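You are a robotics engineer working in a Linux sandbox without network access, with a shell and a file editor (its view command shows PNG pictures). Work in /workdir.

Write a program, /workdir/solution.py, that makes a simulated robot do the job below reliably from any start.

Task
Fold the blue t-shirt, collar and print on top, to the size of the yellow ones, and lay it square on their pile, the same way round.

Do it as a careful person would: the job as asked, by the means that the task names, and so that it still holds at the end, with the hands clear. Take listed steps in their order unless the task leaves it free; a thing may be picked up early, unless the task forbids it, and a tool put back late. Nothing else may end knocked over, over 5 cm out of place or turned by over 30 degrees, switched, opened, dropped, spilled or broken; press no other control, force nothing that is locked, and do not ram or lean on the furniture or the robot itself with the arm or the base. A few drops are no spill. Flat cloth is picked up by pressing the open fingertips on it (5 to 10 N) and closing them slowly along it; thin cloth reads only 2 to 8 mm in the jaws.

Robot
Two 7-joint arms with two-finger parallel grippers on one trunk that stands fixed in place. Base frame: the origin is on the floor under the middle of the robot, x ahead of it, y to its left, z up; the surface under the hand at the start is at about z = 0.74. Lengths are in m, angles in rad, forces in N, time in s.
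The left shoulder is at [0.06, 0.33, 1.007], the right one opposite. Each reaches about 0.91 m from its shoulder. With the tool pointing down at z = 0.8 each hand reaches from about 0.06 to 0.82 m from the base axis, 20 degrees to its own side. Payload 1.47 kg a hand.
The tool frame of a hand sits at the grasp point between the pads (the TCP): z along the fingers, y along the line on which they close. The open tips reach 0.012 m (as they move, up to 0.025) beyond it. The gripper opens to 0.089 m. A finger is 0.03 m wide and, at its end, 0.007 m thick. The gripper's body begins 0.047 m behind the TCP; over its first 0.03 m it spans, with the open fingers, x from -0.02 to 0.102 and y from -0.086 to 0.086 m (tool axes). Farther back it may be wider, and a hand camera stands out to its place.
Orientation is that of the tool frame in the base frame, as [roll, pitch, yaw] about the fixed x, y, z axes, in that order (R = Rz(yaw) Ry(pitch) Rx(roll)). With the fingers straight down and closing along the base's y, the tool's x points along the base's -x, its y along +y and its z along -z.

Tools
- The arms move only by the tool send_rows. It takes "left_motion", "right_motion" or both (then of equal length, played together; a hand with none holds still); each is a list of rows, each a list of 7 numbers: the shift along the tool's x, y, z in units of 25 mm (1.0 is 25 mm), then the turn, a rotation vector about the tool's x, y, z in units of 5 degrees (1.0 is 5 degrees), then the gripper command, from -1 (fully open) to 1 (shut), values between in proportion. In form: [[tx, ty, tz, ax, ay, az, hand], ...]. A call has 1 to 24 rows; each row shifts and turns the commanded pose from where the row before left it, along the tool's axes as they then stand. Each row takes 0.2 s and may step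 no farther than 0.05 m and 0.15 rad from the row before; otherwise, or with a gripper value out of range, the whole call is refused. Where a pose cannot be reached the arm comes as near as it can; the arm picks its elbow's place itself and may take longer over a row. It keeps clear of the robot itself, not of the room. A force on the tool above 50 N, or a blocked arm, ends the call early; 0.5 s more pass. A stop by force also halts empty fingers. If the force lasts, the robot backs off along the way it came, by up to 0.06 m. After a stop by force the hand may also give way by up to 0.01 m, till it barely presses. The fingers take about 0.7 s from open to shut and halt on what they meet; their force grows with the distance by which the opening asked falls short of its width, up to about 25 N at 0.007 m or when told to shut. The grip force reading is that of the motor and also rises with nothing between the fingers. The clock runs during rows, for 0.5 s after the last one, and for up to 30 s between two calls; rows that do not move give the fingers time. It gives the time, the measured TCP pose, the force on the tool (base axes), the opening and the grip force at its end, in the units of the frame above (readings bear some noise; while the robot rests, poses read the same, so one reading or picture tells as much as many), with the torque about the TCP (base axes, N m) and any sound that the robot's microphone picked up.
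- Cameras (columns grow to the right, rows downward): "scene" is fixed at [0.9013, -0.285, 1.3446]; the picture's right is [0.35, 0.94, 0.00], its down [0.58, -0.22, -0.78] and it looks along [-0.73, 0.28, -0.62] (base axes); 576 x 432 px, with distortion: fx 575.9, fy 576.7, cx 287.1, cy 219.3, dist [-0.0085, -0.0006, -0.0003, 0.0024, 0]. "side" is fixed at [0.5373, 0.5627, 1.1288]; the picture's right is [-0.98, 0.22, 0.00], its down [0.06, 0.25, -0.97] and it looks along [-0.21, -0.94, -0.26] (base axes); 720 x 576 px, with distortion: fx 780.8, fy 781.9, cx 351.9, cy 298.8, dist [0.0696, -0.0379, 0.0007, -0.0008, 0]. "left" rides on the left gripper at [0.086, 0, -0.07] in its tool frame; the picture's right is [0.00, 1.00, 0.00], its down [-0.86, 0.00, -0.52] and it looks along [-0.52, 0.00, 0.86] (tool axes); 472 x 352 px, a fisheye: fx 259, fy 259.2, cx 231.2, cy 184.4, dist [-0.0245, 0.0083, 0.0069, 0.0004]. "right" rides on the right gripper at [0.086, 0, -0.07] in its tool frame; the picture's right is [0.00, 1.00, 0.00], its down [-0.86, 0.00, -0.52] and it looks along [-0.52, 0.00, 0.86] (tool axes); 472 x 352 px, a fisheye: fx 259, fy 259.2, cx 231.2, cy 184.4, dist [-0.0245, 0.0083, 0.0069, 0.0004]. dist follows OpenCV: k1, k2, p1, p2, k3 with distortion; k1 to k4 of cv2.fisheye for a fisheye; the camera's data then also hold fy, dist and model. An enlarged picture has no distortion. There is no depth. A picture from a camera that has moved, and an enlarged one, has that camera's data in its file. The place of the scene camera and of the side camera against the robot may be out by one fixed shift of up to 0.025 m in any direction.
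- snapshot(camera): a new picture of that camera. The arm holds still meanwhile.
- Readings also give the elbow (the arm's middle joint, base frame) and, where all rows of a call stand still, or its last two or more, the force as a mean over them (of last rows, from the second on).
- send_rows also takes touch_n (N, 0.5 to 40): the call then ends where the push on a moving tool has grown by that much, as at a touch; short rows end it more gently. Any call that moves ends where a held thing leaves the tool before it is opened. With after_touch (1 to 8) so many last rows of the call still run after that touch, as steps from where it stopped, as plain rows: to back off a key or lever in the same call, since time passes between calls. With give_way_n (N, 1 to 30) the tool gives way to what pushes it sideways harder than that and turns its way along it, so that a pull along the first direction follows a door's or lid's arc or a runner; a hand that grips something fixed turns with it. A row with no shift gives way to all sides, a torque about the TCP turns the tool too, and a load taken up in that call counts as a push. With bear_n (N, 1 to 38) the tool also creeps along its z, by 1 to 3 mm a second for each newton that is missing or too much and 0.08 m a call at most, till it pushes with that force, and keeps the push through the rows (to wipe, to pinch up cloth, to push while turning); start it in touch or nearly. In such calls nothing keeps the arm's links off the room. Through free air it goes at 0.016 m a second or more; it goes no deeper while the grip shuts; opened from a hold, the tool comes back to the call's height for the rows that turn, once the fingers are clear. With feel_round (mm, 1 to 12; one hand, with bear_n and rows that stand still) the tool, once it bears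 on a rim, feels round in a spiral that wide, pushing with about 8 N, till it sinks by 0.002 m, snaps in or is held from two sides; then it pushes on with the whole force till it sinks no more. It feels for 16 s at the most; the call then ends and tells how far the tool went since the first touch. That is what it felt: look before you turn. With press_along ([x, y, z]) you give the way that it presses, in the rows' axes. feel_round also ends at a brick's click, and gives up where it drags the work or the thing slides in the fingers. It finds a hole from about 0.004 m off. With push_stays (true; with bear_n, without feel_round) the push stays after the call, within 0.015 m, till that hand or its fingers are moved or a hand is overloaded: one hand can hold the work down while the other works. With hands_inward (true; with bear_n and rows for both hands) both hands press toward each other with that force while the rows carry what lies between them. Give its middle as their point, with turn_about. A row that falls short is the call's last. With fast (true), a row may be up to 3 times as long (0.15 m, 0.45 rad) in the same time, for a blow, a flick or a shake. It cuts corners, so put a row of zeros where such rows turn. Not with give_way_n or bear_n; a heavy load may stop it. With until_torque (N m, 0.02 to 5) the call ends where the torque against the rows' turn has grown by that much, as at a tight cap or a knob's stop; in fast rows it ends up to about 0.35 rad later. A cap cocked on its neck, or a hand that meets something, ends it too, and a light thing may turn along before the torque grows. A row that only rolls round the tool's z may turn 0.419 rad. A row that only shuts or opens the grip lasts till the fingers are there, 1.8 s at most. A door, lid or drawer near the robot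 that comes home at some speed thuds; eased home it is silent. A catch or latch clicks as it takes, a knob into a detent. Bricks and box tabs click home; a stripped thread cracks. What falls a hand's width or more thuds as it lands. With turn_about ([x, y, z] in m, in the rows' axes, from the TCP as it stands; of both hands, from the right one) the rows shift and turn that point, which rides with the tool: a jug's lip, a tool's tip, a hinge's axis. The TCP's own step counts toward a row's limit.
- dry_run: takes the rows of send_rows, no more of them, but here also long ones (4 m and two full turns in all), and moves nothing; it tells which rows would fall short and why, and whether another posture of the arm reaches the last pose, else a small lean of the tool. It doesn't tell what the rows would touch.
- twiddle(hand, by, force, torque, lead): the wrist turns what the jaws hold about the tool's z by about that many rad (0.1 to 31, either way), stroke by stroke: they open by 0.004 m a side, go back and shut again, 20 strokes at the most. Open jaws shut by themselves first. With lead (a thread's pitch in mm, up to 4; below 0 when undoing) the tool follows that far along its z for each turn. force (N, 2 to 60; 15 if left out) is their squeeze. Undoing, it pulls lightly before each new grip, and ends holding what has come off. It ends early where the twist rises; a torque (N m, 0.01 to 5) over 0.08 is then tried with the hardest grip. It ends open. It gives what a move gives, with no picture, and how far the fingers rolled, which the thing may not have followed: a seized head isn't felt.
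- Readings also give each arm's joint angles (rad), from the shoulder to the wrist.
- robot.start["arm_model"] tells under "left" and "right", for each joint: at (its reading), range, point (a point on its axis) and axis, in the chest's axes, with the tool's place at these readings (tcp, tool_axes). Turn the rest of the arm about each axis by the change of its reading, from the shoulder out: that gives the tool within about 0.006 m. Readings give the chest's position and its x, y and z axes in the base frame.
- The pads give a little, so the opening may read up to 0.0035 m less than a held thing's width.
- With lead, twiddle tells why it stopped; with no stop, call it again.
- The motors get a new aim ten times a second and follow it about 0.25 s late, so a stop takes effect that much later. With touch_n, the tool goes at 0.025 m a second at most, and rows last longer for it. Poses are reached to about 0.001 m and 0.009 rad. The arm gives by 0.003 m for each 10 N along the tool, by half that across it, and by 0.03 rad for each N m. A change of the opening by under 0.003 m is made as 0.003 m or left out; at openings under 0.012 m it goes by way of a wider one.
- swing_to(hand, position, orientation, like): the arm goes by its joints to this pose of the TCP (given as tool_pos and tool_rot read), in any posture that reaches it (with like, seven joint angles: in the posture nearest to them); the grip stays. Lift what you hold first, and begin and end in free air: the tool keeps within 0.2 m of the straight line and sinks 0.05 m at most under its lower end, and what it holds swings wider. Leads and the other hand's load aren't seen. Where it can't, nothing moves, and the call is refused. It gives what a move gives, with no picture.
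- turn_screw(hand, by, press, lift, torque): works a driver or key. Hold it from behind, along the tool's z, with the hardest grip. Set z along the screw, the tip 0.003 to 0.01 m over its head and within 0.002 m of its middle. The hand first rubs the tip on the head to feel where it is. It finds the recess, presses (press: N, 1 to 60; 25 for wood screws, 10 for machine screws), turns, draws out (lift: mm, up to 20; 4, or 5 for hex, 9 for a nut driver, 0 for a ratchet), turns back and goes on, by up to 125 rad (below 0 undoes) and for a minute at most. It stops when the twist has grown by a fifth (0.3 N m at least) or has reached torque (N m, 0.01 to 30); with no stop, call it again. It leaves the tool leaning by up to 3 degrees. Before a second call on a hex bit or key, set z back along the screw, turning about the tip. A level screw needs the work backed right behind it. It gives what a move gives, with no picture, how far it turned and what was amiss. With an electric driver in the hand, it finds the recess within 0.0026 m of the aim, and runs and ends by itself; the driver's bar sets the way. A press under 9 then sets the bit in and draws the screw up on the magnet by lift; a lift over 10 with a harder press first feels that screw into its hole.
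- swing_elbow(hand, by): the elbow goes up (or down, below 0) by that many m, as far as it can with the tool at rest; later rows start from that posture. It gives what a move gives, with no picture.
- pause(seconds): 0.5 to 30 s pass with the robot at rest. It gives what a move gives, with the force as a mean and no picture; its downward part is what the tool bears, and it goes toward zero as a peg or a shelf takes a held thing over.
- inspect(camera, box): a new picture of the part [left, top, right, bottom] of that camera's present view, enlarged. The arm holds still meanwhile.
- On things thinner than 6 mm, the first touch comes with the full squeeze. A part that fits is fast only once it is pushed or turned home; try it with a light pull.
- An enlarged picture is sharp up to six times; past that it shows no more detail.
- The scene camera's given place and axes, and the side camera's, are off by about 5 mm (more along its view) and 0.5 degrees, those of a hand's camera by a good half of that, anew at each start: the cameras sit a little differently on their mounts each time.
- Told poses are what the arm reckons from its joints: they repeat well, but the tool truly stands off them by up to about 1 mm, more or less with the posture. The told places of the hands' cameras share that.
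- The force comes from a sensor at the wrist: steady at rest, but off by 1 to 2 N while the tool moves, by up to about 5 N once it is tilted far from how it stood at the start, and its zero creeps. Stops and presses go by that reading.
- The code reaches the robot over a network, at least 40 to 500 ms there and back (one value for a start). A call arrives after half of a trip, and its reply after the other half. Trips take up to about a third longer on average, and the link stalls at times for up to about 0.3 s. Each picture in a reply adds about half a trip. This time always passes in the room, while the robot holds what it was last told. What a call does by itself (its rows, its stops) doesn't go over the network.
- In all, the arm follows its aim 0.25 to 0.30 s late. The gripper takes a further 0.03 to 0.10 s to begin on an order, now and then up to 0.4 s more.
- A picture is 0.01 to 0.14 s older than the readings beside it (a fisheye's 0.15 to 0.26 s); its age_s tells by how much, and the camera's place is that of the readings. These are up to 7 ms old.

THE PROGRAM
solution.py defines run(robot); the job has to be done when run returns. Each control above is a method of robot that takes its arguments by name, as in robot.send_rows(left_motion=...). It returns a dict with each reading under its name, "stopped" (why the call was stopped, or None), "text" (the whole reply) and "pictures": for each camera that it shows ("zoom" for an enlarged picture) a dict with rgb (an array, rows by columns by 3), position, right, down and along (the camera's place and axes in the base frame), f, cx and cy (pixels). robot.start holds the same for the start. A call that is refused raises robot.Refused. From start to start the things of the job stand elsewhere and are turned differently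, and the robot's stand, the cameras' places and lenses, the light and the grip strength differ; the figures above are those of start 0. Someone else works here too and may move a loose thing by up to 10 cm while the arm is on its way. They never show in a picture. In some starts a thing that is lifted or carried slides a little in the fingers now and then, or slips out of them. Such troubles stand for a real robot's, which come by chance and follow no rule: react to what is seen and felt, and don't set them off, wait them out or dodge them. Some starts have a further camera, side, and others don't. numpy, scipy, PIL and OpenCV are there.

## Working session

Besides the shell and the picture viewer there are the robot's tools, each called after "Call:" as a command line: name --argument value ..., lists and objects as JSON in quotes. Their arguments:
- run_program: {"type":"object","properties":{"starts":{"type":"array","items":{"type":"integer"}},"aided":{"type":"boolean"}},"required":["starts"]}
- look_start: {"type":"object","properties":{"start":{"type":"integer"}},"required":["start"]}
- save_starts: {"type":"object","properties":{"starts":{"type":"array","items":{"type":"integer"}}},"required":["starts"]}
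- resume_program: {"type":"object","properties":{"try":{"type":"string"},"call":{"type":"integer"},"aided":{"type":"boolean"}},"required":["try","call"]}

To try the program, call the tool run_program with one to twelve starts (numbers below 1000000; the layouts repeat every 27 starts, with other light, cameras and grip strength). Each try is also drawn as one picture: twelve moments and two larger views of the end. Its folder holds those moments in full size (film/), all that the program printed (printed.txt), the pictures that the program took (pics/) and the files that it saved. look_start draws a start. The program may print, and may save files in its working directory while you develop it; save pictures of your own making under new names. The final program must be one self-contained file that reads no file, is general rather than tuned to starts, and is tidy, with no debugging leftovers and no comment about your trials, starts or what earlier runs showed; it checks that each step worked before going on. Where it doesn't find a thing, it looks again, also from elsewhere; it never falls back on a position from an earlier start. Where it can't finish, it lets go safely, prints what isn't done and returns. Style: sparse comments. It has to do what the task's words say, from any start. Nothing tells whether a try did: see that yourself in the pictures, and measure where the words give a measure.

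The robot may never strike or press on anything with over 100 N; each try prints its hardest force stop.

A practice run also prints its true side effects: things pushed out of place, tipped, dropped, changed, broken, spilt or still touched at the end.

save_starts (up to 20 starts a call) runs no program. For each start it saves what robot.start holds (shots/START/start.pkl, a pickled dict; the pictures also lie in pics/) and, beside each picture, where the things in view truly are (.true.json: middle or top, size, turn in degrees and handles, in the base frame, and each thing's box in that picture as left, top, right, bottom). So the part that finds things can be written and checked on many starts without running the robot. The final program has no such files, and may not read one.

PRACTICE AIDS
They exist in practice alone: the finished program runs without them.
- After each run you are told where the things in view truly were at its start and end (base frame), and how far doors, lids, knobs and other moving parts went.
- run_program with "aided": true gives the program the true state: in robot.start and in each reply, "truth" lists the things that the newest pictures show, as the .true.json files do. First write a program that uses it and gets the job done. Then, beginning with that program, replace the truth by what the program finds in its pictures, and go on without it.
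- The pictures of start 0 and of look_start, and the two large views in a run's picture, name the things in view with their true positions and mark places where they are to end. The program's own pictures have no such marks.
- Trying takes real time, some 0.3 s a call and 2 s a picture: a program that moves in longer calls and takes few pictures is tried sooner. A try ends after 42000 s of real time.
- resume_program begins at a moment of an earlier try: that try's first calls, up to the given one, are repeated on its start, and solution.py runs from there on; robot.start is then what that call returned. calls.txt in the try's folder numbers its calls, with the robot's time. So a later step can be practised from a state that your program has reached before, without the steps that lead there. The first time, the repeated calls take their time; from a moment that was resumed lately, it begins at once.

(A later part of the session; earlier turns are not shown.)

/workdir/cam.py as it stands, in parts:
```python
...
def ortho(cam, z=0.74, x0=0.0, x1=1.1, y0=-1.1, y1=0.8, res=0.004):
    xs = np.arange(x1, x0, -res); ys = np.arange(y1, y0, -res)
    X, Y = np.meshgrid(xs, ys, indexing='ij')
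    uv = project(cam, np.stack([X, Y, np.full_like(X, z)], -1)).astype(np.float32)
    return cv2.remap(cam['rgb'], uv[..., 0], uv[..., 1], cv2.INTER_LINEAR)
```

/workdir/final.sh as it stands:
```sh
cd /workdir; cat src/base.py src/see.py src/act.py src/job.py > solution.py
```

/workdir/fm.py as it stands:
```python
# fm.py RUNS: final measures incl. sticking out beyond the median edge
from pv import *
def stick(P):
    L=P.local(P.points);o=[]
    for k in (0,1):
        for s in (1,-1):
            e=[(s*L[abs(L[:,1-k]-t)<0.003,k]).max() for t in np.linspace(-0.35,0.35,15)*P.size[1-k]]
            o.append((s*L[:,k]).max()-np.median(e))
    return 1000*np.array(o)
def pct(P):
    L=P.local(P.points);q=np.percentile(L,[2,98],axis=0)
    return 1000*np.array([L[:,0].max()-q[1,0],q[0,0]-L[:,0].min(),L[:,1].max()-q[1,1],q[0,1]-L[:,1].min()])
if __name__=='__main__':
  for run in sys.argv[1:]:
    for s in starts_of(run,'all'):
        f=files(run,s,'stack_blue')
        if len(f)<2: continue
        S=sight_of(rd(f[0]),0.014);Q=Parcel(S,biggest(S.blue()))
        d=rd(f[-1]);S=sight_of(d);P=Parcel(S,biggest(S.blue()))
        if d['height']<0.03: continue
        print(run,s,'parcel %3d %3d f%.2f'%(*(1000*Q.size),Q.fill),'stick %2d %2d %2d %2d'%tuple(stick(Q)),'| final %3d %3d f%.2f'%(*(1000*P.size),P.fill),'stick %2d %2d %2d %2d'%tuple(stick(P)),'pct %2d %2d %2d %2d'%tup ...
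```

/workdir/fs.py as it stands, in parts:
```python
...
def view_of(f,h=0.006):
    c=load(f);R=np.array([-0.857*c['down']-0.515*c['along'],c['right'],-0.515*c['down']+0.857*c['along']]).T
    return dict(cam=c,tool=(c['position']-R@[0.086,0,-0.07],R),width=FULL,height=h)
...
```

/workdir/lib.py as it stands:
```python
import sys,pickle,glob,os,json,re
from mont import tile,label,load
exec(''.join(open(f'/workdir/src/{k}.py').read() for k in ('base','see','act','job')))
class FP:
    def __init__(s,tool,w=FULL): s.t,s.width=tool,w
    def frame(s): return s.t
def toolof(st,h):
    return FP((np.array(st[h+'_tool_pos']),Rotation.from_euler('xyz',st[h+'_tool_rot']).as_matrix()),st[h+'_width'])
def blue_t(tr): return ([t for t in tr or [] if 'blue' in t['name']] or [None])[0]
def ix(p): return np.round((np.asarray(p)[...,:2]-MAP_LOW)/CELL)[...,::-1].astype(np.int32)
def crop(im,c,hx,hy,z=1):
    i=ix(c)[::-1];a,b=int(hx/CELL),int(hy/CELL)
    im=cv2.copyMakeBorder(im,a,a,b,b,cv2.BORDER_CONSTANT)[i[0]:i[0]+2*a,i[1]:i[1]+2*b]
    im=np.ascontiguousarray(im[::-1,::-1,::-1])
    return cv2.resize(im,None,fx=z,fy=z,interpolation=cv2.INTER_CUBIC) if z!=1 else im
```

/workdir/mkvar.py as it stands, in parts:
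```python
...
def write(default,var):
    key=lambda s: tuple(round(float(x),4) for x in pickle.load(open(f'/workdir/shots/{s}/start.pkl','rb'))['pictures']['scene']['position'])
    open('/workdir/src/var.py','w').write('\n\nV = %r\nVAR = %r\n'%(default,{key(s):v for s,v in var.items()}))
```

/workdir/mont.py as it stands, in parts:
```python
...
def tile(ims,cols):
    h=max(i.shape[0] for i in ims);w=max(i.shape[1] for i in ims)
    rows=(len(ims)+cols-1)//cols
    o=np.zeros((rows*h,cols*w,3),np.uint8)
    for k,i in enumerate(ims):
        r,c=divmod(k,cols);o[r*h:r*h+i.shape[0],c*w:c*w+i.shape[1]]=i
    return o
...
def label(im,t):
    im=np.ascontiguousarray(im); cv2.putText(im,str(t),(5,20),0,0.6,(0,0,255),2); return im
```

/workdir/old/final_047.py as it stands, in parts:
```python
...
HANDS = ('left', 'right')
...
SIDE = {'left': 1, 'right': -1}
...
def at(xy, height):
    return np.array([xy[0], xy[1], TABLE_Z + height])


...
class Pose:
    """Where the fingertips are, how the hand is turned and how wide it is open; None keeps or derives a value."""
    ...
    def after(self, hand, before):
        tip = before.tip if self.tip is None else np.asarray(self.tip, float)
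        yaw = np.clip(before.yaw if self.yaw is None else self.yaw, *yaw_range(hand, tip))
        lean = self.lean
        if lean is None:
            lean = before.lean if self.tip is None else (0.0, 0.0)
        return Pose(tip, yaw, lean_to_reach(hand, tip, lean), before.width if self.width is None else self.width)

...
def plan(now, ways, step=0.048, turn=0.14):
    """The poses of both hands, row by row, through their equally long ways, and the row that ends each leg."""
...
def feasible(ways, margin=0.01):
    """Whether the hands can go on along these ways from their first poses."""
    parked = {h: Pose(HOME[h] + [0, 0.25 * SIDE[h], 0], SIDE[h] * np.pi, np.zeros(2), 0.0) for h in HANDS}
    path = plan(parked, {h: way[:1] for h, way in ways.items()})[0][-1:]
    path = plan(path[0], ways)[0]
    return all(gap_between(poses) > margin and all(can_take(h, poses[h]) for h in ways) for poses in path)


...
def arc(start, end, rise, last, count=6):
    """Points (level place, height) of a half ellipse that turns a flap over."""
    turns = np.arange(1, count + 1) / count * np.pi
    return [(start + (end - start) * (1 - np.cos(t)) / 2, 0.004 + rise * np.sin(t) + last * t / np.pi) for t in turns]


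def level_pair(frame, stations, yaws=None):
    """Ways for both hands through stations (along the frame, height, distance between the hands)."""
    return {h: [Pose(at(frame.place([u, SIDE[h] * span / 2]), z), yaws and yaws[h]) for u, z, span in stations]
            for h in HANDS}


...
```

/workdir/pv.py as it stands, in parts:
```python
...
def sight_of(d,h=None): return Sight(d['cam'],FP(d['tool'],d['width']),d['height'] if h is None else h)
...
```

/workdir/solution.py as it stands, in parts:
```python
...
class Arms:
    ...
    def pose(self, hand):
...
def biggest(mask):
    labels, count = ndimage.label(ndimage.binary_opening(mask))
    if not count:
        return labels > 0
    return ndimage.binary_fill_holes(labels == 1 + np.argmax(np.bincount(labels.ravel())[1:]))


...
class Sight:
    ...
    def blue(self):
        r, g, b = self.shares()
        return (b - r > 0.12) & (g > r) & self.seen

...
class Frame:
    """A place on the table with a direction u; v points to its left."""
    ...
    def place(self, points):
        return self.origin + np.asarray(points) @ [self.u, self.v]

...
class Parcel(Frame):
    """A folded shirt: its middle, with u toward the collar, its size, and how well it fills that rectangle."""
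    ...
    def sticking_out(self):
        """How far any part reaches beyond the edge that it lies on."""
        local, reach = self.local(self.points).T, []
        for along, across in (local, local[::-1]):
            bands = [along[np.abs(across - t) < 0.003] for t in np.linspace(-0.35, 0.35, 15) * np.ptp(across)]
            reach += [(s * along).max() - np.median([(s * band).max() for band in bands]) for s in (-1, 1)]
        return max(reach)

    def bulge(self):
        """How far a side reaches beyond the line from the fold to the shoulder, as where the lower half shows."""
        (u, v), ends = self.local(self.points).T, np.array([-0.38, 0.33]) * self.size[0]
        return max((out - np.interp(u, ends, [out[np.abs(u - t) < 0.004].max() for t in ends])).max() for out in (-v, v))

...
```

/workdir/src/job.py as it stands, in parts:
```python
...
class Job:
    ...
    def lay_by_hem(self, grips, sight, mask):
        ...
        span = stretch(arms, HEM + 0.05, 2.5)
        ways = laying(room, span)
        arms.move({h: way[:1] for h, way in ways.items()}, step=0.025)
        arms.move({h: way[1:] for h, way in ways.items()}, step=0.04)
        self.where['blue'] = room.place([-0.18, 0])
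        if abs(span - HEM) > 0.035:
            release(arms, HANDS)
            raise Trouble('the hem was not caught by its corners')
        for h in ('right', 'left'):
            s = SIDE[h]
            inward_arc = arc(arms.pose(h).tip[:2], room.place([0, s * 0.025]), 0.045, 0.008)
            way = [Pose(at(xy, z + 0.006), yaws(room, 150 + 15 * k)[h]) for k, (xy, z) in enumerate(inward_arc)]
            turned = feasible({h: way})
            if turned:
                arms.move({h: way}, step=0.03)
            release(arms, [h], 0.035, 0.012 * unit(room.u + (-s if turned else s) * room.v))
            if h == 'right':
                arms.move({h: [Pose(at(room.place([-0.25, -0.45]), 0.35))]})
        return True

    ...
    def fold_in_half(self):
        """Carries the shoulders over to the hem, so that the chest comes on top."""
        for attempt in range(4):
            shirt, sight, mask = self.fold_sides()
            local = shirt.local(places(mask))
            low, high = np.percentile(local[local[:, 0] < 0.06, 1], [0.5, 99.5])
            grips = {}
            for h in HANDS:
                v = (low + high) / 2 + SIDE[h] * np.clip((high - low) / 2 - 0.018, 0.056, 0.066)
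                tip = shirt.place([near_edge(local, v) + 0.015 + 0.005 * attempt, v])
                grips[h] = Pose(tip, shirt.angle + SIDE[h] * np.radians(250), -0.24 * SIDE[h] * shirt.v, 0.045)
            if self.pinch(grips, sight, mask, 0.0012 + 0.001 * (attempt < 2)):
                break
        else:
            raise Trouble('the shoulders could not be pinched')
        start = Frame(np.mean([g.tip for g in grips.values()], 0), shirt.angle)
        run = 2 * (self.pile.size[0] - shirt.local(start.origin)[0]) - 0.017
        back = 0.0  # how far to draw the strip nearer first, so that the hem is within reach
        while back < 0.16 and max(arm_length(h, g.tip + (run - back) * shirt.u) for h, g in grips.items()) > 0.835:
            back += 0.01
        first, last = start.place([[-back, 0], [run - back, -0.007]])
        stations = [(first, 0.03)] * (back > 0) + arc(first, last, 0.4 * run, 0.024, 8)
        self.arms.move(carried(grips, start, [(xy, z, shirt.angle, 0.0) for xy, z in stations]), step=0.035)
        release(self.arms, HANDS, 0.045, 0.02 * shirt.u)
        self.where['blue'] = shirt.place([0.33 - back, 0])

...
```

```bash
cd /workdir; cmp solution.py old/final_047.py && cmp solution.py runs/047_start537/solution.py && echo same; python3 fin.py 047 && cp v/a.png v/fin047.png; grep -n "#" solution.py; grep -n "print(\|import \|open(" solution.py
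```

```text
same
515 145_left.png size 231 x 190 fill 0.88 angle   2 stick  5  2  3  6 edges far  0 near  5 left -3 right  4 print off 4 bulge 4 motif 69
516 137_right.png size 225 x 182 fill 0.91 angle  -2 stick  8  2  0  4 edges far  4 near -9 left  0 right -4 print off -2 bulge 10 motif 70
518 147_left.png size 221 x 176 fill 0.91 angle   5 stick  4  1  1  1 edges far  7 near-12 left  4 right-10 print off -1 bulge 5 motif 68
519 136_right.png size 235 x 189 fill 0.88 angle   2 stick  5  1  3  7 edges far -1 near  9 left  6 right -4 print off 0 bulge 14 motif 69
522 145_left.png size 233 x 191 fill 0.89 angle   2 stick  7  1  1  5 edges far  5 near -2 left 15 right -8 print off 8 bulge 15 motif 68
525 135_right.png size 234 x 199 fill 0.88 angle  -2 stick  3  2  2  6 edges far  2 near  6 left  6 right  3 print off -2 bulge 8 motif 65
526 133_right.png size 235 x 188 fill 0.91 angle  -4 stick  6  1  2  2 edges far 10 near -1 left  1 right  4 print off -7 bulge 5 motif 68
529 135_right.png size 221 x 192 fill 0.89 angle   3 stick  6  2  1  4 edges far -6 near  0 left  1 right  2 print off 6 bulge 3 motif 69
532 151_left.png size 250 x 191 fill 0.88 angle   1 stick  9  1  1  6 edges far  9 near 10 left -6 right 11 print off 10 bulge 15 motif 69
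533 134_left.png size 235 x 192 fill 0.87 angle   4 stick  4  4  2  5 edges far  6 near  0 left  2 right  0 print off 12 bulge 7 motif 68
535 137_left.png size 228 x 196 fill 0.90 angle   0 stick  7  2  1  3 edges far  5 near -5 left  5 right  2 print off -7 bulge 3 motif 66
537 138_right.png size 240 x 171 fill 0.90 angle  -2 stick 12  2  2  2 edges far 13 near -4 left -6 right -7 print off -2 bulge 5 motif 67
19:TIP = 0.025          # shut fingertips beyond the TCP
20:FULL = 0.089         # widest opening
21:WRIST_REACH = 0.638  # shoulder to wrist, with a margin
26:# The flat shirt, measured from the middle of its collar end: toward the hem, and to one side.
30:HANGING = np.array([-0.005, 0.016])  # what hanging adds to its folded length and width
31:EASE = 0.021                         # how far a side fold eases outward after it is made
32:CHOOSY_UNTIL, TRY_UNTIL = 1500.0, 2800.0  # by the robot's clock
68:# ---------------------------------------------------------------- arms
288:# ---------------------------------------------------------------- pictures
401:# ---------------------------------------------------------------- shapes
550:        if 0.66 * HEM < high - low < 0.88 * HEM:  # just one corner is turned in
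564:            if np.abs(flanks).max() < 0.035 or hem.u[0] < 0.82:  # it slants where the shirt hung by one of its corners
592:    elif u < 0.25 and out > 0.16:  # the blunter a tucked sleeve, the sooner it pulls the side along
619:# ---------------------------------------------------------------- handling cloth
763:# ---------------------------------------------------------------- the job
772:    # -- looking
865:    # -- gripping
916:    # -- the steps
1079:        back = 0.0  # how far to draw the strip nearer first, so that the hem is within reach
6:from contextlib import suppress
7:from itertools import permutations
9:import cv2
10:import numpy as np
11:from scipy import ndimage
12:from scipy.spatial.transform import Rotation
598:def height_of_print(views):
821:            self.pile_height = height_of_print([(sight, mask), (second, biggest(second.yellow() & self.table))]) + 0.006
1178:            print('The blue t-shirt lies folded on the pile.')
1181:            print(f'Attempt {attempt} failed: {trouble}.')
1187:    print('Not done: the blue t-shirt does not lie neatly folded on the pile.')
```

View /workdir/v/a.png

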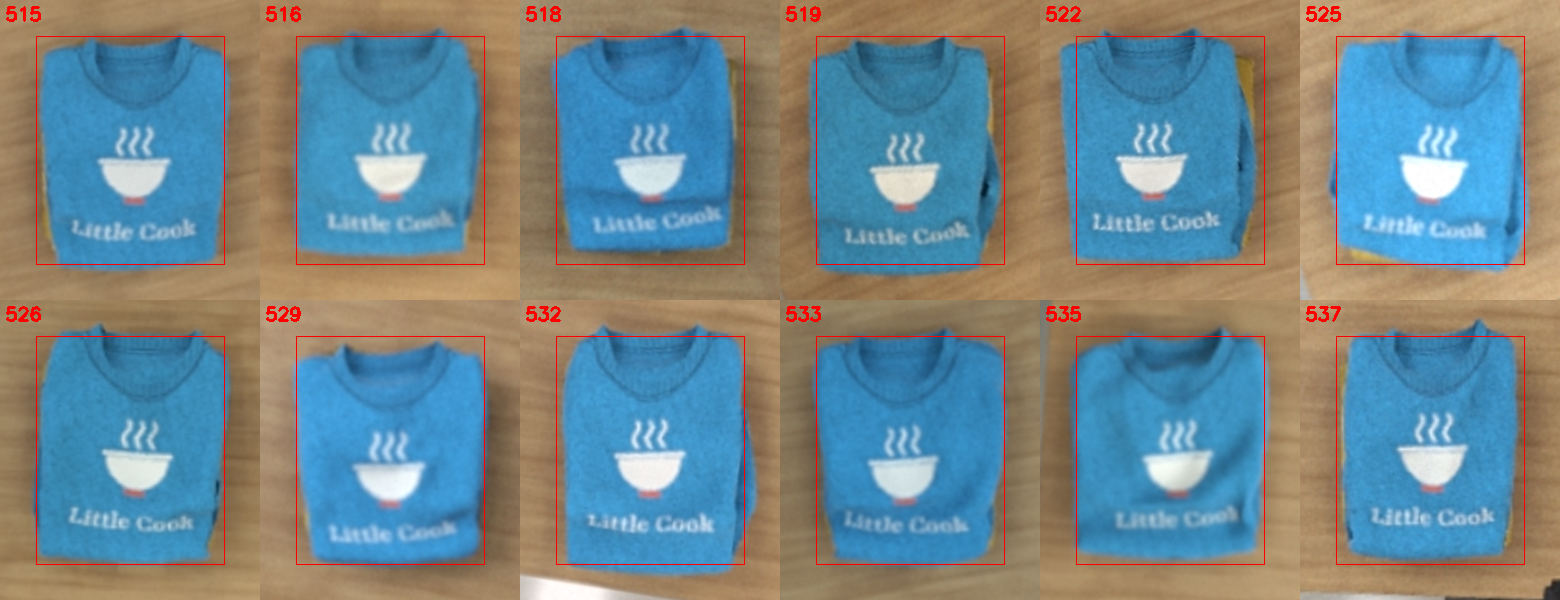

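```bash
cd /workdir && python3 - <<'E'
from fs import *
ims=[]
for s,n in ((519,'136_right'),(522,'145_left'),(525,'135_right'),(532,'151_left')):
    d=view_of(f'runs/047_start{s}/pics/{n}.png',0.05);S=sight_of(d);P=Parcel(S,biggest(S.blue()))
    print(s,'bulge %.1f stick %.1f size %.1f x %.1f'%(1000*P.bulge(),1000*P.sticking_out(),*(1000*P.size)))
    im=ortho(d,Frame(P.place([0,-0.06]),P.angle),0.135,0.06,res=0.0004)
    for x in range(0,im.shape[1],25): cv2.line(im,(x,im.shape[0]//2+40),(x,im.shape[0]//2+52),(0,0,255),1)
    ims.append(label(im,'%d, ticks 10 mm'%s))
cv2.imwrite('v/b.png',tile(ims,4))
E
```

```text
519 bulge 14.9 stick 7.6 size 235.3 x 189.9
522 bulge 15.3 stick 7.8 size 233.9 x 191.2
525 bulge 8.3 stick 6.3 size 234.1 x 199.3
532 bulge 15.1 stick 9.5 size 250.7 x 191.8
```

View /workdir/v/b.png

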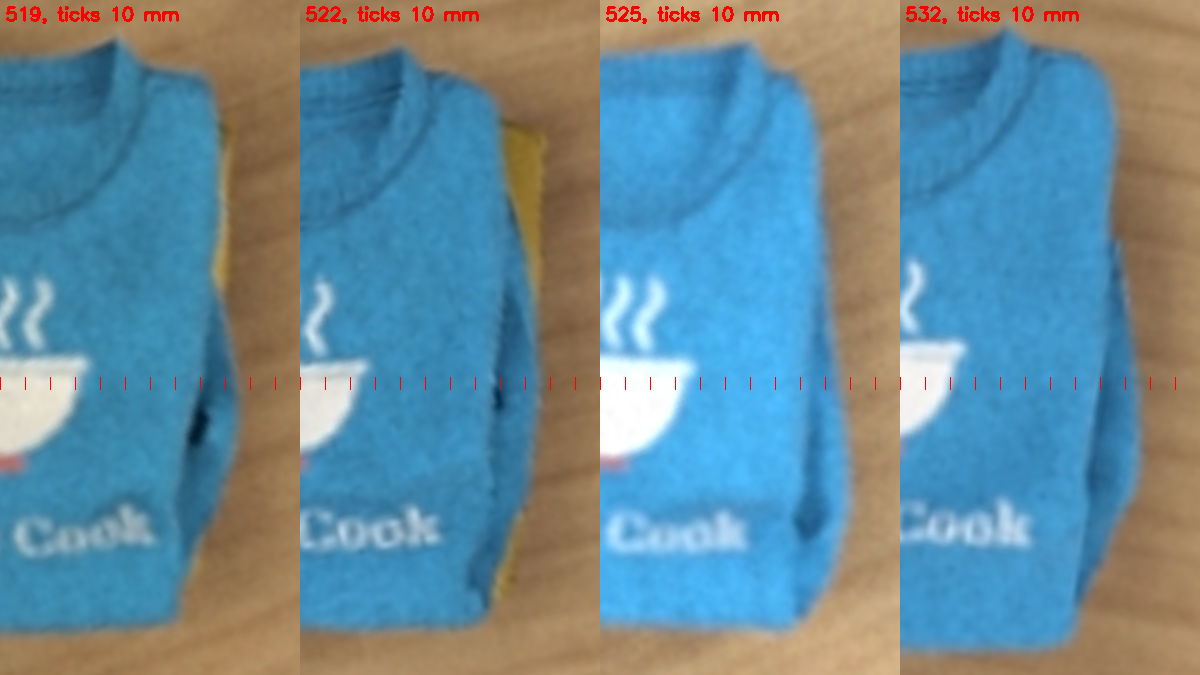

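```bash
cd /workdir; cat > t44.py <<'E'
from pv import *
import re
rooms=[]
for f in sorted(glob.glob('runs/027_*/log.txt')+glob.glob('runs/030_*/log.txt')):
    m=re.findall(r'ROOM \[\s*(\S+)\s+(\S+)\s*\] (\S+)',open(f).read())
    if len(m)>1: rooms.append((int(f.split('start')[1].split('/')[0])%27,Frame([float(m[1][0]),float(m[1][1])],np.radians(float(m[1][2])))))
for L,room in rooms:
    out=[]
    for v in (-0.025,-0.01,0.0,0.01):
        y=lambda d:{h:room.angle+SIDE[h]*np.radians(d) for h in HANDS}
        w=level_pair(room,[(0,0.015,0.295)],y(135));now={h:w[h][0].after(h,Pose(None,0,None,0.0)) for h in HANDS}
        way=[Pose(at(xy,z+0.006),y(150+15*k)['right']) for k,(xy,z) in enumerate(arc(now['right'].tip[:2],room.place([0,v]),0.045,0.008))]
        out.append('%3d %s'%(1000*min(map(gap_between,plan(now,{'right':way})[0])),'ok' if feasible({'right':way}) else 'FAR'))
    print('L%2d'%L,room.origin,'%3d'%np.degrees(room.angle),*out,sep=' | ')
E
python3 t44.py
```

```text
L 0 | [ 0.71 -0.13] |  10 |  39 ok |  26 ok |  18 ok |  10 ok
L 1 | [ 0.76 -0.06] |   5 |  48 ok |  37 ok |  29 ok |  21 ok
L 2 | [ 0.66 -0.01] |   0 |  39 ok |  26 ok |  18 ok |  10 ok
L 3 | [ 0.66 -0.19] |   5 |  39 ok |  26 ok |  18 ok |  10 ok
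L 4 | [ 0.66 -0.15] |   5 |  39 ok |  26 ok |  18 ok |  10 ok
L 5 | [ 0.71 -0.05] |   0 |  39 ok |  26 ok |  18 ok |  10 ok
L 6 | [ 0.65 -0.12] |   0 |  39 ok |  26 ok |  18 ok |  10 ok
L 7 | [ 0.81 -0.2 ] |  25 |  59 ok |  46 ok |  37 ok |  28 ok
L 8 | [ 0.66 -0.05] |   5 |  39 ok |  26 ok |  18 ok |  10 ok
L 9 | [ 0.76 -0.04] |   0 |  50 ok |  39 ok |  31 ok |  25 ok
L10 | [ 0.7  -0.11] |   5 |  39 ok |  26 ok |  18 ok |  10 ok
L11 | [ 0.66 -0.25] |  14 |  39 ok |  26 ok |  18 ok |  10 ok
L12 | [ 0.71 -0.14] |   5 |  39 ok |  26 ok |  18 ok |   9 ok
L13 | [ 0.71 -0.17] |   5 |  40 ok |  26 ok |  17 ok |   9 ok
L14 | [ 0.75 -0.1 ] |   5 |  42 ok |  29 ok |  23 ok |  14 ok
L15 | [ 0.73 -0.29] |  20 |  56 ok |  42 ok |  32 ok |  23 ok
L16 | [ 0.71 -0.14] |   5 |  39 ok |  26 ok |  18 ok |   9 ok
L17 | [ 0.66 -0.15] |   5 |  39 ok |  26 ok |  18 ok |  10 ok
L18 | [ 0.66 -0.12] |   5 |  39 ok |  26 ok |  18 ok |  10 ok
L19 | [0.66 0.  ] |   0 |  39 ok |  26 ok |  18 ok |  10 ok
L20 | [0.8 0. ] |   0 |  64 ok |  54 ok |  48 ok |  43 ok
L21 | [0.71 0.  ] |   0 |  42 ok |  31 ok |  26 ok |  18 ok
L22 | [ 0.71 -0.04] |   0 |  39 ok |  26 ok |  18 ok |  13 ok
L23 | [ 0.71 -0.11] |   5 |  39 ok |  26 ok |  18 ok |  10 ok
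```

```bash
cd /workdir && python3 - <<'E'
s=open('src/job.py').read()
a="""        for h in ('right', 'left'):
            s = SIDE[h]
            inward_arc = arc(arms.pose(h).tip[:2], room.place([0, s * 0.025]), 0.045, 0.008)
"""
b="""        for h, v in (('right', 0.0), ('left', 0.025)):
            s = SIDE[h]
            inward_arc = arc(arms.pose(h).tip[:2], room.place([0, v]), 0.045, 0.008)
"""
assert a in s and "[run - back, -0.007]" in s
open('src/job.py','w').write(s.replace(a,b).replace("[run - back, -0.007]","[run - back, -0.012]"))
E
sh final.sh; diff old/final_047.py solution.py; python3 -c "import ast;ast.parse(open('solution.py').read())"; cp solution.py old/final_048.py; rm -rf old/src_048; cp -r src old/src_048
```

```text
998c998
<         for h in ('right', 'left'):
---
>         for h, v in (('right', 0.0), ('left', 0.025)):
1000c1000
<             inward_arc = arc(arms.pose(h).tip[:2], room.place([0, s * 0.025]), 0.045, 0.008)
---
>             inward_arc = arc(arms.pose(h).tip[:2], room.place([0, v]), 0.045, 0.008)
1082c1082
<         first, last = start.place([[-back, 0], [run - back, -0.007]])
---
>         first, last = start.place([[-back, 0], [run - back, -0.012]])
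```

Call:
run_program --starts '[544,546,547,549,552,554,555,558,559,560,561,563]' --aided false

```text
start 544: the program ran to its end; ended at 238 s after 108 calls; force stops 0; side effects: none; picture: runs/048_start544/film.png
truly, at the start (base frame, m): blue t-shirt middle [0.515, -0.133, 0.772], its own corners (two of the hem, then the upper outer ends) [[0.444, -0.169, 0.741], [0.507, -0.132, 0.741], [0.6, -0.204, 0.741], [0.434, -0.085, 0.741]], the middle of its top edge [0.601, -0.12, 0.745], 21% lying open; folded yellow t-shirt middle [0.558, 0.152, 0.771], turned -88.0 degrees; folded yellow t-shirt middle [0.568, 0.156, 0.75], turned -91.0 degrees
truly, at the end (base frame, m): blue t-shirt middle [0.555, 0.151, 0.797], its own corners (two of the hem, then the upper outer ends) [[0.62, 0.167, 0.784], [0.621, 0.148, 0.784], [0.599, 0.201, 0.812], [0.581, 0.112, 0.796]], the middle of its top edge [0.667, 0.152, 0.783], 25% lying open
The blue t-shirt lies folded on the pile.

start 546: the program ran to its end; ended at 247 s after 112 calls; force stops 0; side effects: none; picture: runs/048_start546/film.png
truly, at the start (base frame, m): blue t-shirt middle [0.46, -0.067, 0.772], its own corners (two of the hem, then the upper outer ends) [[0.383, -0.049, 0.741], [0.455, -0.061, 0.741], [0.481, -0.175, 0.741], [0.429, 0.022, 0.741]], the middle of its top edge [0.535, -0.112, 0.745], 21% lying open; folded yellow t-shirt middle [0.427, 0.23, 0.771], turned -114.0 degrees; folded yellow t-shirt middle [0.437, 0.234, 0.75], turned -117.0 degrees
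truly, at the end (base frame, m): blue t-shirt middle [0.42, 0.226, 0.799], its own corners (two of the hem, then the upper outer ends) [[0.49, 0.228, 0.786], [0.473, 0.19, 0.789], [0.48, 0.256, 0.816], [0.413, 0.219, 0.793]], the middle of its top edge [0.519, 0.174, 0.783], 25% lying open
The blue t-shirt lies folded on the pile.

start 547: the program ran to its end; ended at 273 s after 112 calls; force stops 0; side effects: none; picture: runs/048_start547/film.png
truly, at the start (base frame, m): blue t-shirt middle [0.678, -0.233, 0.772], its own corners (two of the hem, then the upper outer ends) [[0.601, -0.252, 0.741], [0.671, -0.231, 0.741], [0.745, -0.321, 0.741], [0.61, -0.168, 0.741]], the middle of its top edge [0.765, -0.24, 0.745], 20% lying open; folded yellow t-shirt middle [0.61, 0.047, 0.771], turned -106.0 degrees; folded yellow t-shirt middle [0.619, 0.047, 0.75], turned -108.0 degrees
truly, at the end (base frame, m): blue t-shirt middle [0.602, 0.042, 0.797], its own corners (two of the hem, then the upper outer ends) [[0.669, 0.031, 0.794], [0.626, 0.013, 0.799], [0.682, 0.046, 0.795], [0.622, 0.033, 0.793]], the middle of its top edge [0.716, 0.003, 0.782], 29% lying open
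The blue t-shirt lies folded on the pile.

start 549: the program ran to its end; ended at 274 s after 113 calls; force stops 0; side effects: none; picture: runs/048_start549/film.png
truly, at the start (base frame, m): blue t-shirt middle [0.617, -0.005, 0.772], its own corners (two of the hem, then the upper outer ends) [[0.541, 0.019, 0.741], [0.612, 0.001, 0.741], [0.629, -0.115, 0.741], [0.593, 0.086, 0.741]], the middle of its top edge [0.688, -0.056, 0.745], 20% lying open; folded yellow t-shirt middle [0.639, 0.275, 0.771], turned -107.0 degrees; folded yellow t-shirt middle [0.648, 0.277, 0.75], turned -110.0 degrees
truly, at the end (base frame, m): blue t-shirt middle [0.633, 0.277, 0.797], its own corners (two of the hem, then the upper outer ends) [[0.687, 0.28, 0.791], [0.668, 0.267, 0.793], [0.698, 0.294, 0.8], [0.673, 0.268, 0.801]], the middle of its top edge [0.743, 0.23, 0.783], 26% lying open
The blue t-shirt lies folded on the pile.

start 552: the program ran to its end; ended at 739 s after 287 calls; force stops 0; side effects: none; picture: runs/048_start552/film.png
truly, at the start (base frame, m): blue t-shirt middle [0.527, -0.113, 0.772], its own corners (two of the hem, then the upper outer ends) [[0.45, -0.094, 0.741], [0.521, -0.107, 0.741], [0.545, -0.222, 0.741], [0.497, -0.023, 0.741]], the middle of its top edge [0.6, -0.159, 0.745], 21% lying open; folded yellow t-shirt middle [0.453, 0.194, 0.771], turned -111.0 degrees; folded yellow t-shirt middle [0.463, 0.197, 0.75], turned -113.0 degrees
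truly, at the end (base frame, m): blue t-shirt middle [0.443, 0.193, 0.795], its own corners (two of the hem, then the upper outer ends) [[0.484, 0.178, 0.795], [0.494, 0.155, 0.787], [0.507, 0.212, 0.802], [0.474, 0.151, 0.796]], the middle of its top edge [0.551, 0.144, 0.783], 29% lying open
Attempt 1 failed: the shirt is not folded square to the size of the others.
Attempt 2 failed: the shirt slipped out of the fingers.
Attempt 3 failed: the shirt does not lie flat on its face.
The blue t-shirt lies folded on the pile.

start 554: the program ran to its end; ended at 241 s after 107 calls; force stops 0; side effects: none; picture: runs/048_start554/film.png
truly, at the start (base frame, m): blue t-shirt middle [0.494, -0.03, 0.772], its own corners (two of the hem, then the upper outer ends) [[0.421, -0.061, 0.741], [0.486, -0.029, 0.741], [0.573, -0.106, 0.741], [0.416, 0.024, 0.741]], the middle of its top edge [0.58, -0.023, 0.745], 21% lying open; folded yellow t-shirt middle [0.494, 0.244, 0.771], turned -74.0 degrees; folded yellow t-shirt middle [0.503, 0.256, 0.75], turned -76.0 degrees
truly, at the end (base frame, m): blue t-shirt middle [0.484, 0.244, 0.795], its own corners (two of the hem, then the upper outer ends) [[0.531, 0.253, 0.788], [0.522, 0.257, 0.787], [0.527, 0.309, 0.802], [0.54, 0.228, 0.792]], the middle of its top edge [0.602, 0.281, 0.782], 28% lying open
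The blue t-shirt lies folded on the pile.

start 555: the program ran to its end; ended at 945 s after 380 calls; force stops 1, the hardest at 76 N; side effects: none; picture: runs/048_start555/film.png
truly, at the start (base frame, m): blue t-shirt middle [0.542, -0.26, 0.772], its own corners (two of the hem, then the upper outer ends) [[0.464, -0.242, 0.741], [0.536, -0.255, 0.741], [0.561, -0.368, 0.741], [0.51, -0.171, 0.741]], the middle of its top edge [0.616, -0.305, 0.745], 21% lying open; folded yellow t-shirt middle [0.423, -0.033, 0.771], turned -79.0 degrees; folded yellow t-shirt middle [0.434, -0.021, 0.75], turned -81.0 degrees
truly, at the end (base frame, m): blue t-shirt middle [0.416, -0.036, 0.796], its own corners (two of the hem, then the upper outer ends) [[0.474, -0.013, 0.787], [0.469, -0.046, 0.792], [0.453, 0.008, 0.813], [0.469, -0.05, 0.797]], the middle of its top edge [0.535, -0.021, 0.785], 28% lying open
Attempt 1 failed: stopped in row 7 (left hand): the force on the tool passed its limit at 76 N (the readings are from after the stop); the commanded pose is now the measured one.
Attempt 2 failed: the shirt could not be spread.
Attempt 3 failed: the shirt does not lie flat on its face.
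The blue t-shirt lies folded on the pile.

start 558: the program ran to its end; ended at 234 s after 110 calls; force stops 0; side effects: none; picture: runs/048_start558/film.png
truly, at the start (base frame, m): blue t-shirt middle [0.501, -0.103, 0.772], its own corners (two of the hem, then the upper outer ends) [[0.422, -0.111, 0.741], [0.494, -0.1, 0.741], [0.554, -0.2, 0.741], [0.443, -0.028, 0.741]], the middle of its top edge [0.585, -0.123, 0.745], 21% lying open; folded yellow t-shirt middle [0.527, 0.181, 0.771], turned -104.0 degrees; folded yellow t-shirt middle [0.536, 0.18, 0.75], turned -106.0 degrees
truly, at the end (base frame, m): blue t-shirt middle [0.515, 0.175, 0.795], its own corners (two of the hem, then the upper outer ends) [[0.567, 0.17, 0.794], [0.555, 0.146, 0.79], [0.567, 0.21, 0.806], [0.565, 0.142, 0.793]], the middle of its top edge [0.633, 0.142, 0.783], 27% lying open
The blue t-shirt lies folded on the pile.

start 559: the program ran to its end; ended at 260 s after 113 calls; force stops 0; side effects: none; picture: runs/048_start559/film.png
truly, at the start (base frame, m): blue t-shirt middle [0.42, 0.319, 0.772], its own corners (two of the hem, then the upper outer ends) [[0.342, 0.304, 0.741], [0.412, 0.321, 0.741], [0.482, 0.228, 0.741], [0.355, 0.388, 0.741]], the middle of its top edge [0.506, 0.308, 0.745], 20% lying open; folded yellow t-shirt middle [0.36, 0.548, 0.771], turned -81.0 degrees; folded yellow t-shirt middle [0.371, 0.559, 0.75], turned -84.0 degrees
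truly, at the end (base frame, m): blue t-shirt middle [0.353, 0.542, 0.798], its own corners (two of the hem, then the upper outer ends) [[0.392, 0.555, 0.802], [0.393, 0.55, 0.798], [0.401, 0.6, 0.815], [0.384, 0.526, 0.798]], the middle of its top edge [0.473, 0.546, 0.783], 25% lying open; folded yellow t-shirt middle [0.36, 0.548, 0.771], turned -81.0 degrees; folded yellow t-shirt middle [0.371, 0.559, 0.75], turned -84.0 degrees
The blue t-shirt lies folded on the pile.

start 560: the program ran to its end; ended at 256 s after 110 calls; force stops 0; side effects: none; picture: runs/048_start560/film.png
truly, at the start (base frame, m): blue t-shirt middle [0.644, 0.162, 0.772], its own corners (two of the hem, then the upper outer ends) [[0.566, 0.177, 0.741], [0.638, 0.167, 0.741], [0.669, 0.055, 0.741], [0.609, 0.25, 0.741]], the middle of its top edge [0.72, 0.12, 0.745], 21% lying open; folded yellow t-shirt middle [0.632, 0.395, 0.771], turned -100.0 degrees; folded yellow t-shirt middle [0.641, 0.392, 0.75], turned -102.0 degrees
truly, at the end (base frame, m): blue t-shirt middle [0.62, 0.398, 0.796], its own corners (two of the hem, then the upper outer ends) [[0.654, 0.397, 0.79], [0.687, 0.375, 0.794], [0.677, 0.437, 0.809], [0.646, 0.427, 0.802]], the middle of its top edge [0.735, 0.375, 0.783], 27% lying open
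The blue t-shirt lies folded on the pile.

start 561: the program ran to its end; ended at 245 s after 109 calls; force stops 0; side effects: none; picture: runs/048_start561/film.png
truly, at the start (base frame, m): blue t-shirt middle [0.528, 0.14, 0.772], its own corners (two of the hem, then the upper outer ends) [[0.452, 0.117, 0.741], [0.52, 0.142, 0.741], [0.599, 0.055, 0.741], [0.457, 0.202, 0.741]], the middle of its top edge [0.615, 0.137, 0.745], 21% lying open; folded yellow t-shirt middle [0.56, 0.383, 0.771], turned -101.0 degrees; folded yellow t-shirt middle [0.57, 0.381, 0.75], turned -103.0 degrees
truly, at the end (base frame, m): blue t-shirt middle [0.552, 0.387, 0.797], its own corners (two of the hem, then the upper outer ends) [[0.61, 0.38, 0.789], [0.602, 0.38, 0.793], [0.597, 0.441, 0.812], [0.591, 0.414, 0.792]], the middle of its top edge [0.666, 0.355, 0.783], 26% lying open
The blue t-shirt lies folded on the pile.

start 563: the program ran to its end; ended at 284 s after 106 calls; force stops 0; side effects: none; picture: runs/048_start563/film.png
truly, at the start (base frame, m): blue t-shirt middle [0.533, 0.027, 0.772], its own corners (two of the hem, then the upper outer ends) [[0.462, -0.007, 0.741], [0.526, 0.028, 0.741], [0.616, -0.045, 0.741], [0.453, 0.077, 0.741]], the middle of its top edge [0.619, 0.038, 0.745], 21% lying open; folded yellow t-shirt middle [0.496, 0.275, 0.771], turned -64.0 degrees; folded yellow t-shirt middle [0.503, 0.28, 0.75], turned -66.0 degrees
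truly, at the end (base frame, m): blue t-shirt middle [0.497, 0.272, 0.796], its own corners (two of the hem, then the upper outer ends) [[0.544, 0.321, 0.788], [0.546, 0.296, 0.79], [0.547, 0.325, 0.8], [0.482, 0.298, 0.801]], the middle of its top edge [0.6, 0.327, 0.784], 28% lying open
The blue t-shirt lies folded on the pile.
```

```bash
cd /workdir && python3 fin.py 048 2>&1 | tail -30; cat runs/048_start555/printed.txt | head -50; grep -n -i "force\|stop" runs/048_start555/calls.txt | head -20
```

```text
544 134_right.png size 222 x 182 fill 0.89 angle   0 stick 10  2  2  2 edges far  6 near-13 left -8 right  2 print off 1 bulge 5 motif 70
546 139_left.png size 225 x 175 fill 0.88 angle  -4 stick 11  2  0  1 edges far -4 near -2 left-10 right  3 print off -3 bulge 13 motif 67
547 139_right.png size 231 x 209 fill 0.87 angle  -1 stick  4  2  6  5 edges far  4 near  0 left  3 right 16 print off -3 bulge 6 motif 65
549 140_left.png size 229 x 183 fill 0.88 angle  -1 stick  6  1  3  5 edges far  1 near -2 left -6 right  1 print off 3 bulge 4 motif 70
552 333_right.png size 235 x 203 fill 0.90 angle   0 stick  8  1  1  3 edges far  6 near  0 left  9 right  5 print off -7 bulge 4 motif 66
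554 133_right.png size 227 x 189 fill 0.89 angle   4 stick  4  1  4  3 edges far  4 near -2 left 13 right -8 print off -4 bulge 8 motif 64
555 429_right.png size 229 x 201 fill 0.87 angle   3 stick  2  2  1  7 edges far  6 near -3 left  3 right 10 print off 3 bulge 4 motif 64
558 135_right.png size 230 x 183 fill 0.90 angle   0 stick  3  1  3  2 edges far  4 near -2 left-12 right  7 print off 12 bulge 7 motif 67
559 140_left.png size 229 x 179 fill 0.87 angle  -1 stick  7  2  1  8 edges far  6 near -6 left-12 right  6 print off -4 bulge 5 motif 65
560 137_left.png size 227 x 190 fill 0.90 angle   1 stick  6  1  2  5 edges far -2 near  2 left  1 right  0 print off -1 bulge 5 motif 68
561 134_left.png size 225 x 182 fill 0.90 angle   0 stick  9  1  1  2 edges far  2 near -6 left -1 right -4 print off -3 bulge 9 motif 67
563 133_left.png size 232 x 202 fill 0.86 angle   0 stick  8  2  2  8 edges far 10 near -6 left  2 right 10 print off 7 bulge 6 motif 65
Attempt 1 failed: stopped in row 7 (left hand): the force on the tool passed its limit at 76 N (the readings are from after the stop); the commanded pose is now the measured one.
Attempt 2 failed: the shirt could not be spread.
Attempt 3 failed: the shirt does not lie flat on its face.
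The blue t-shirt lies folded on the pile.
```

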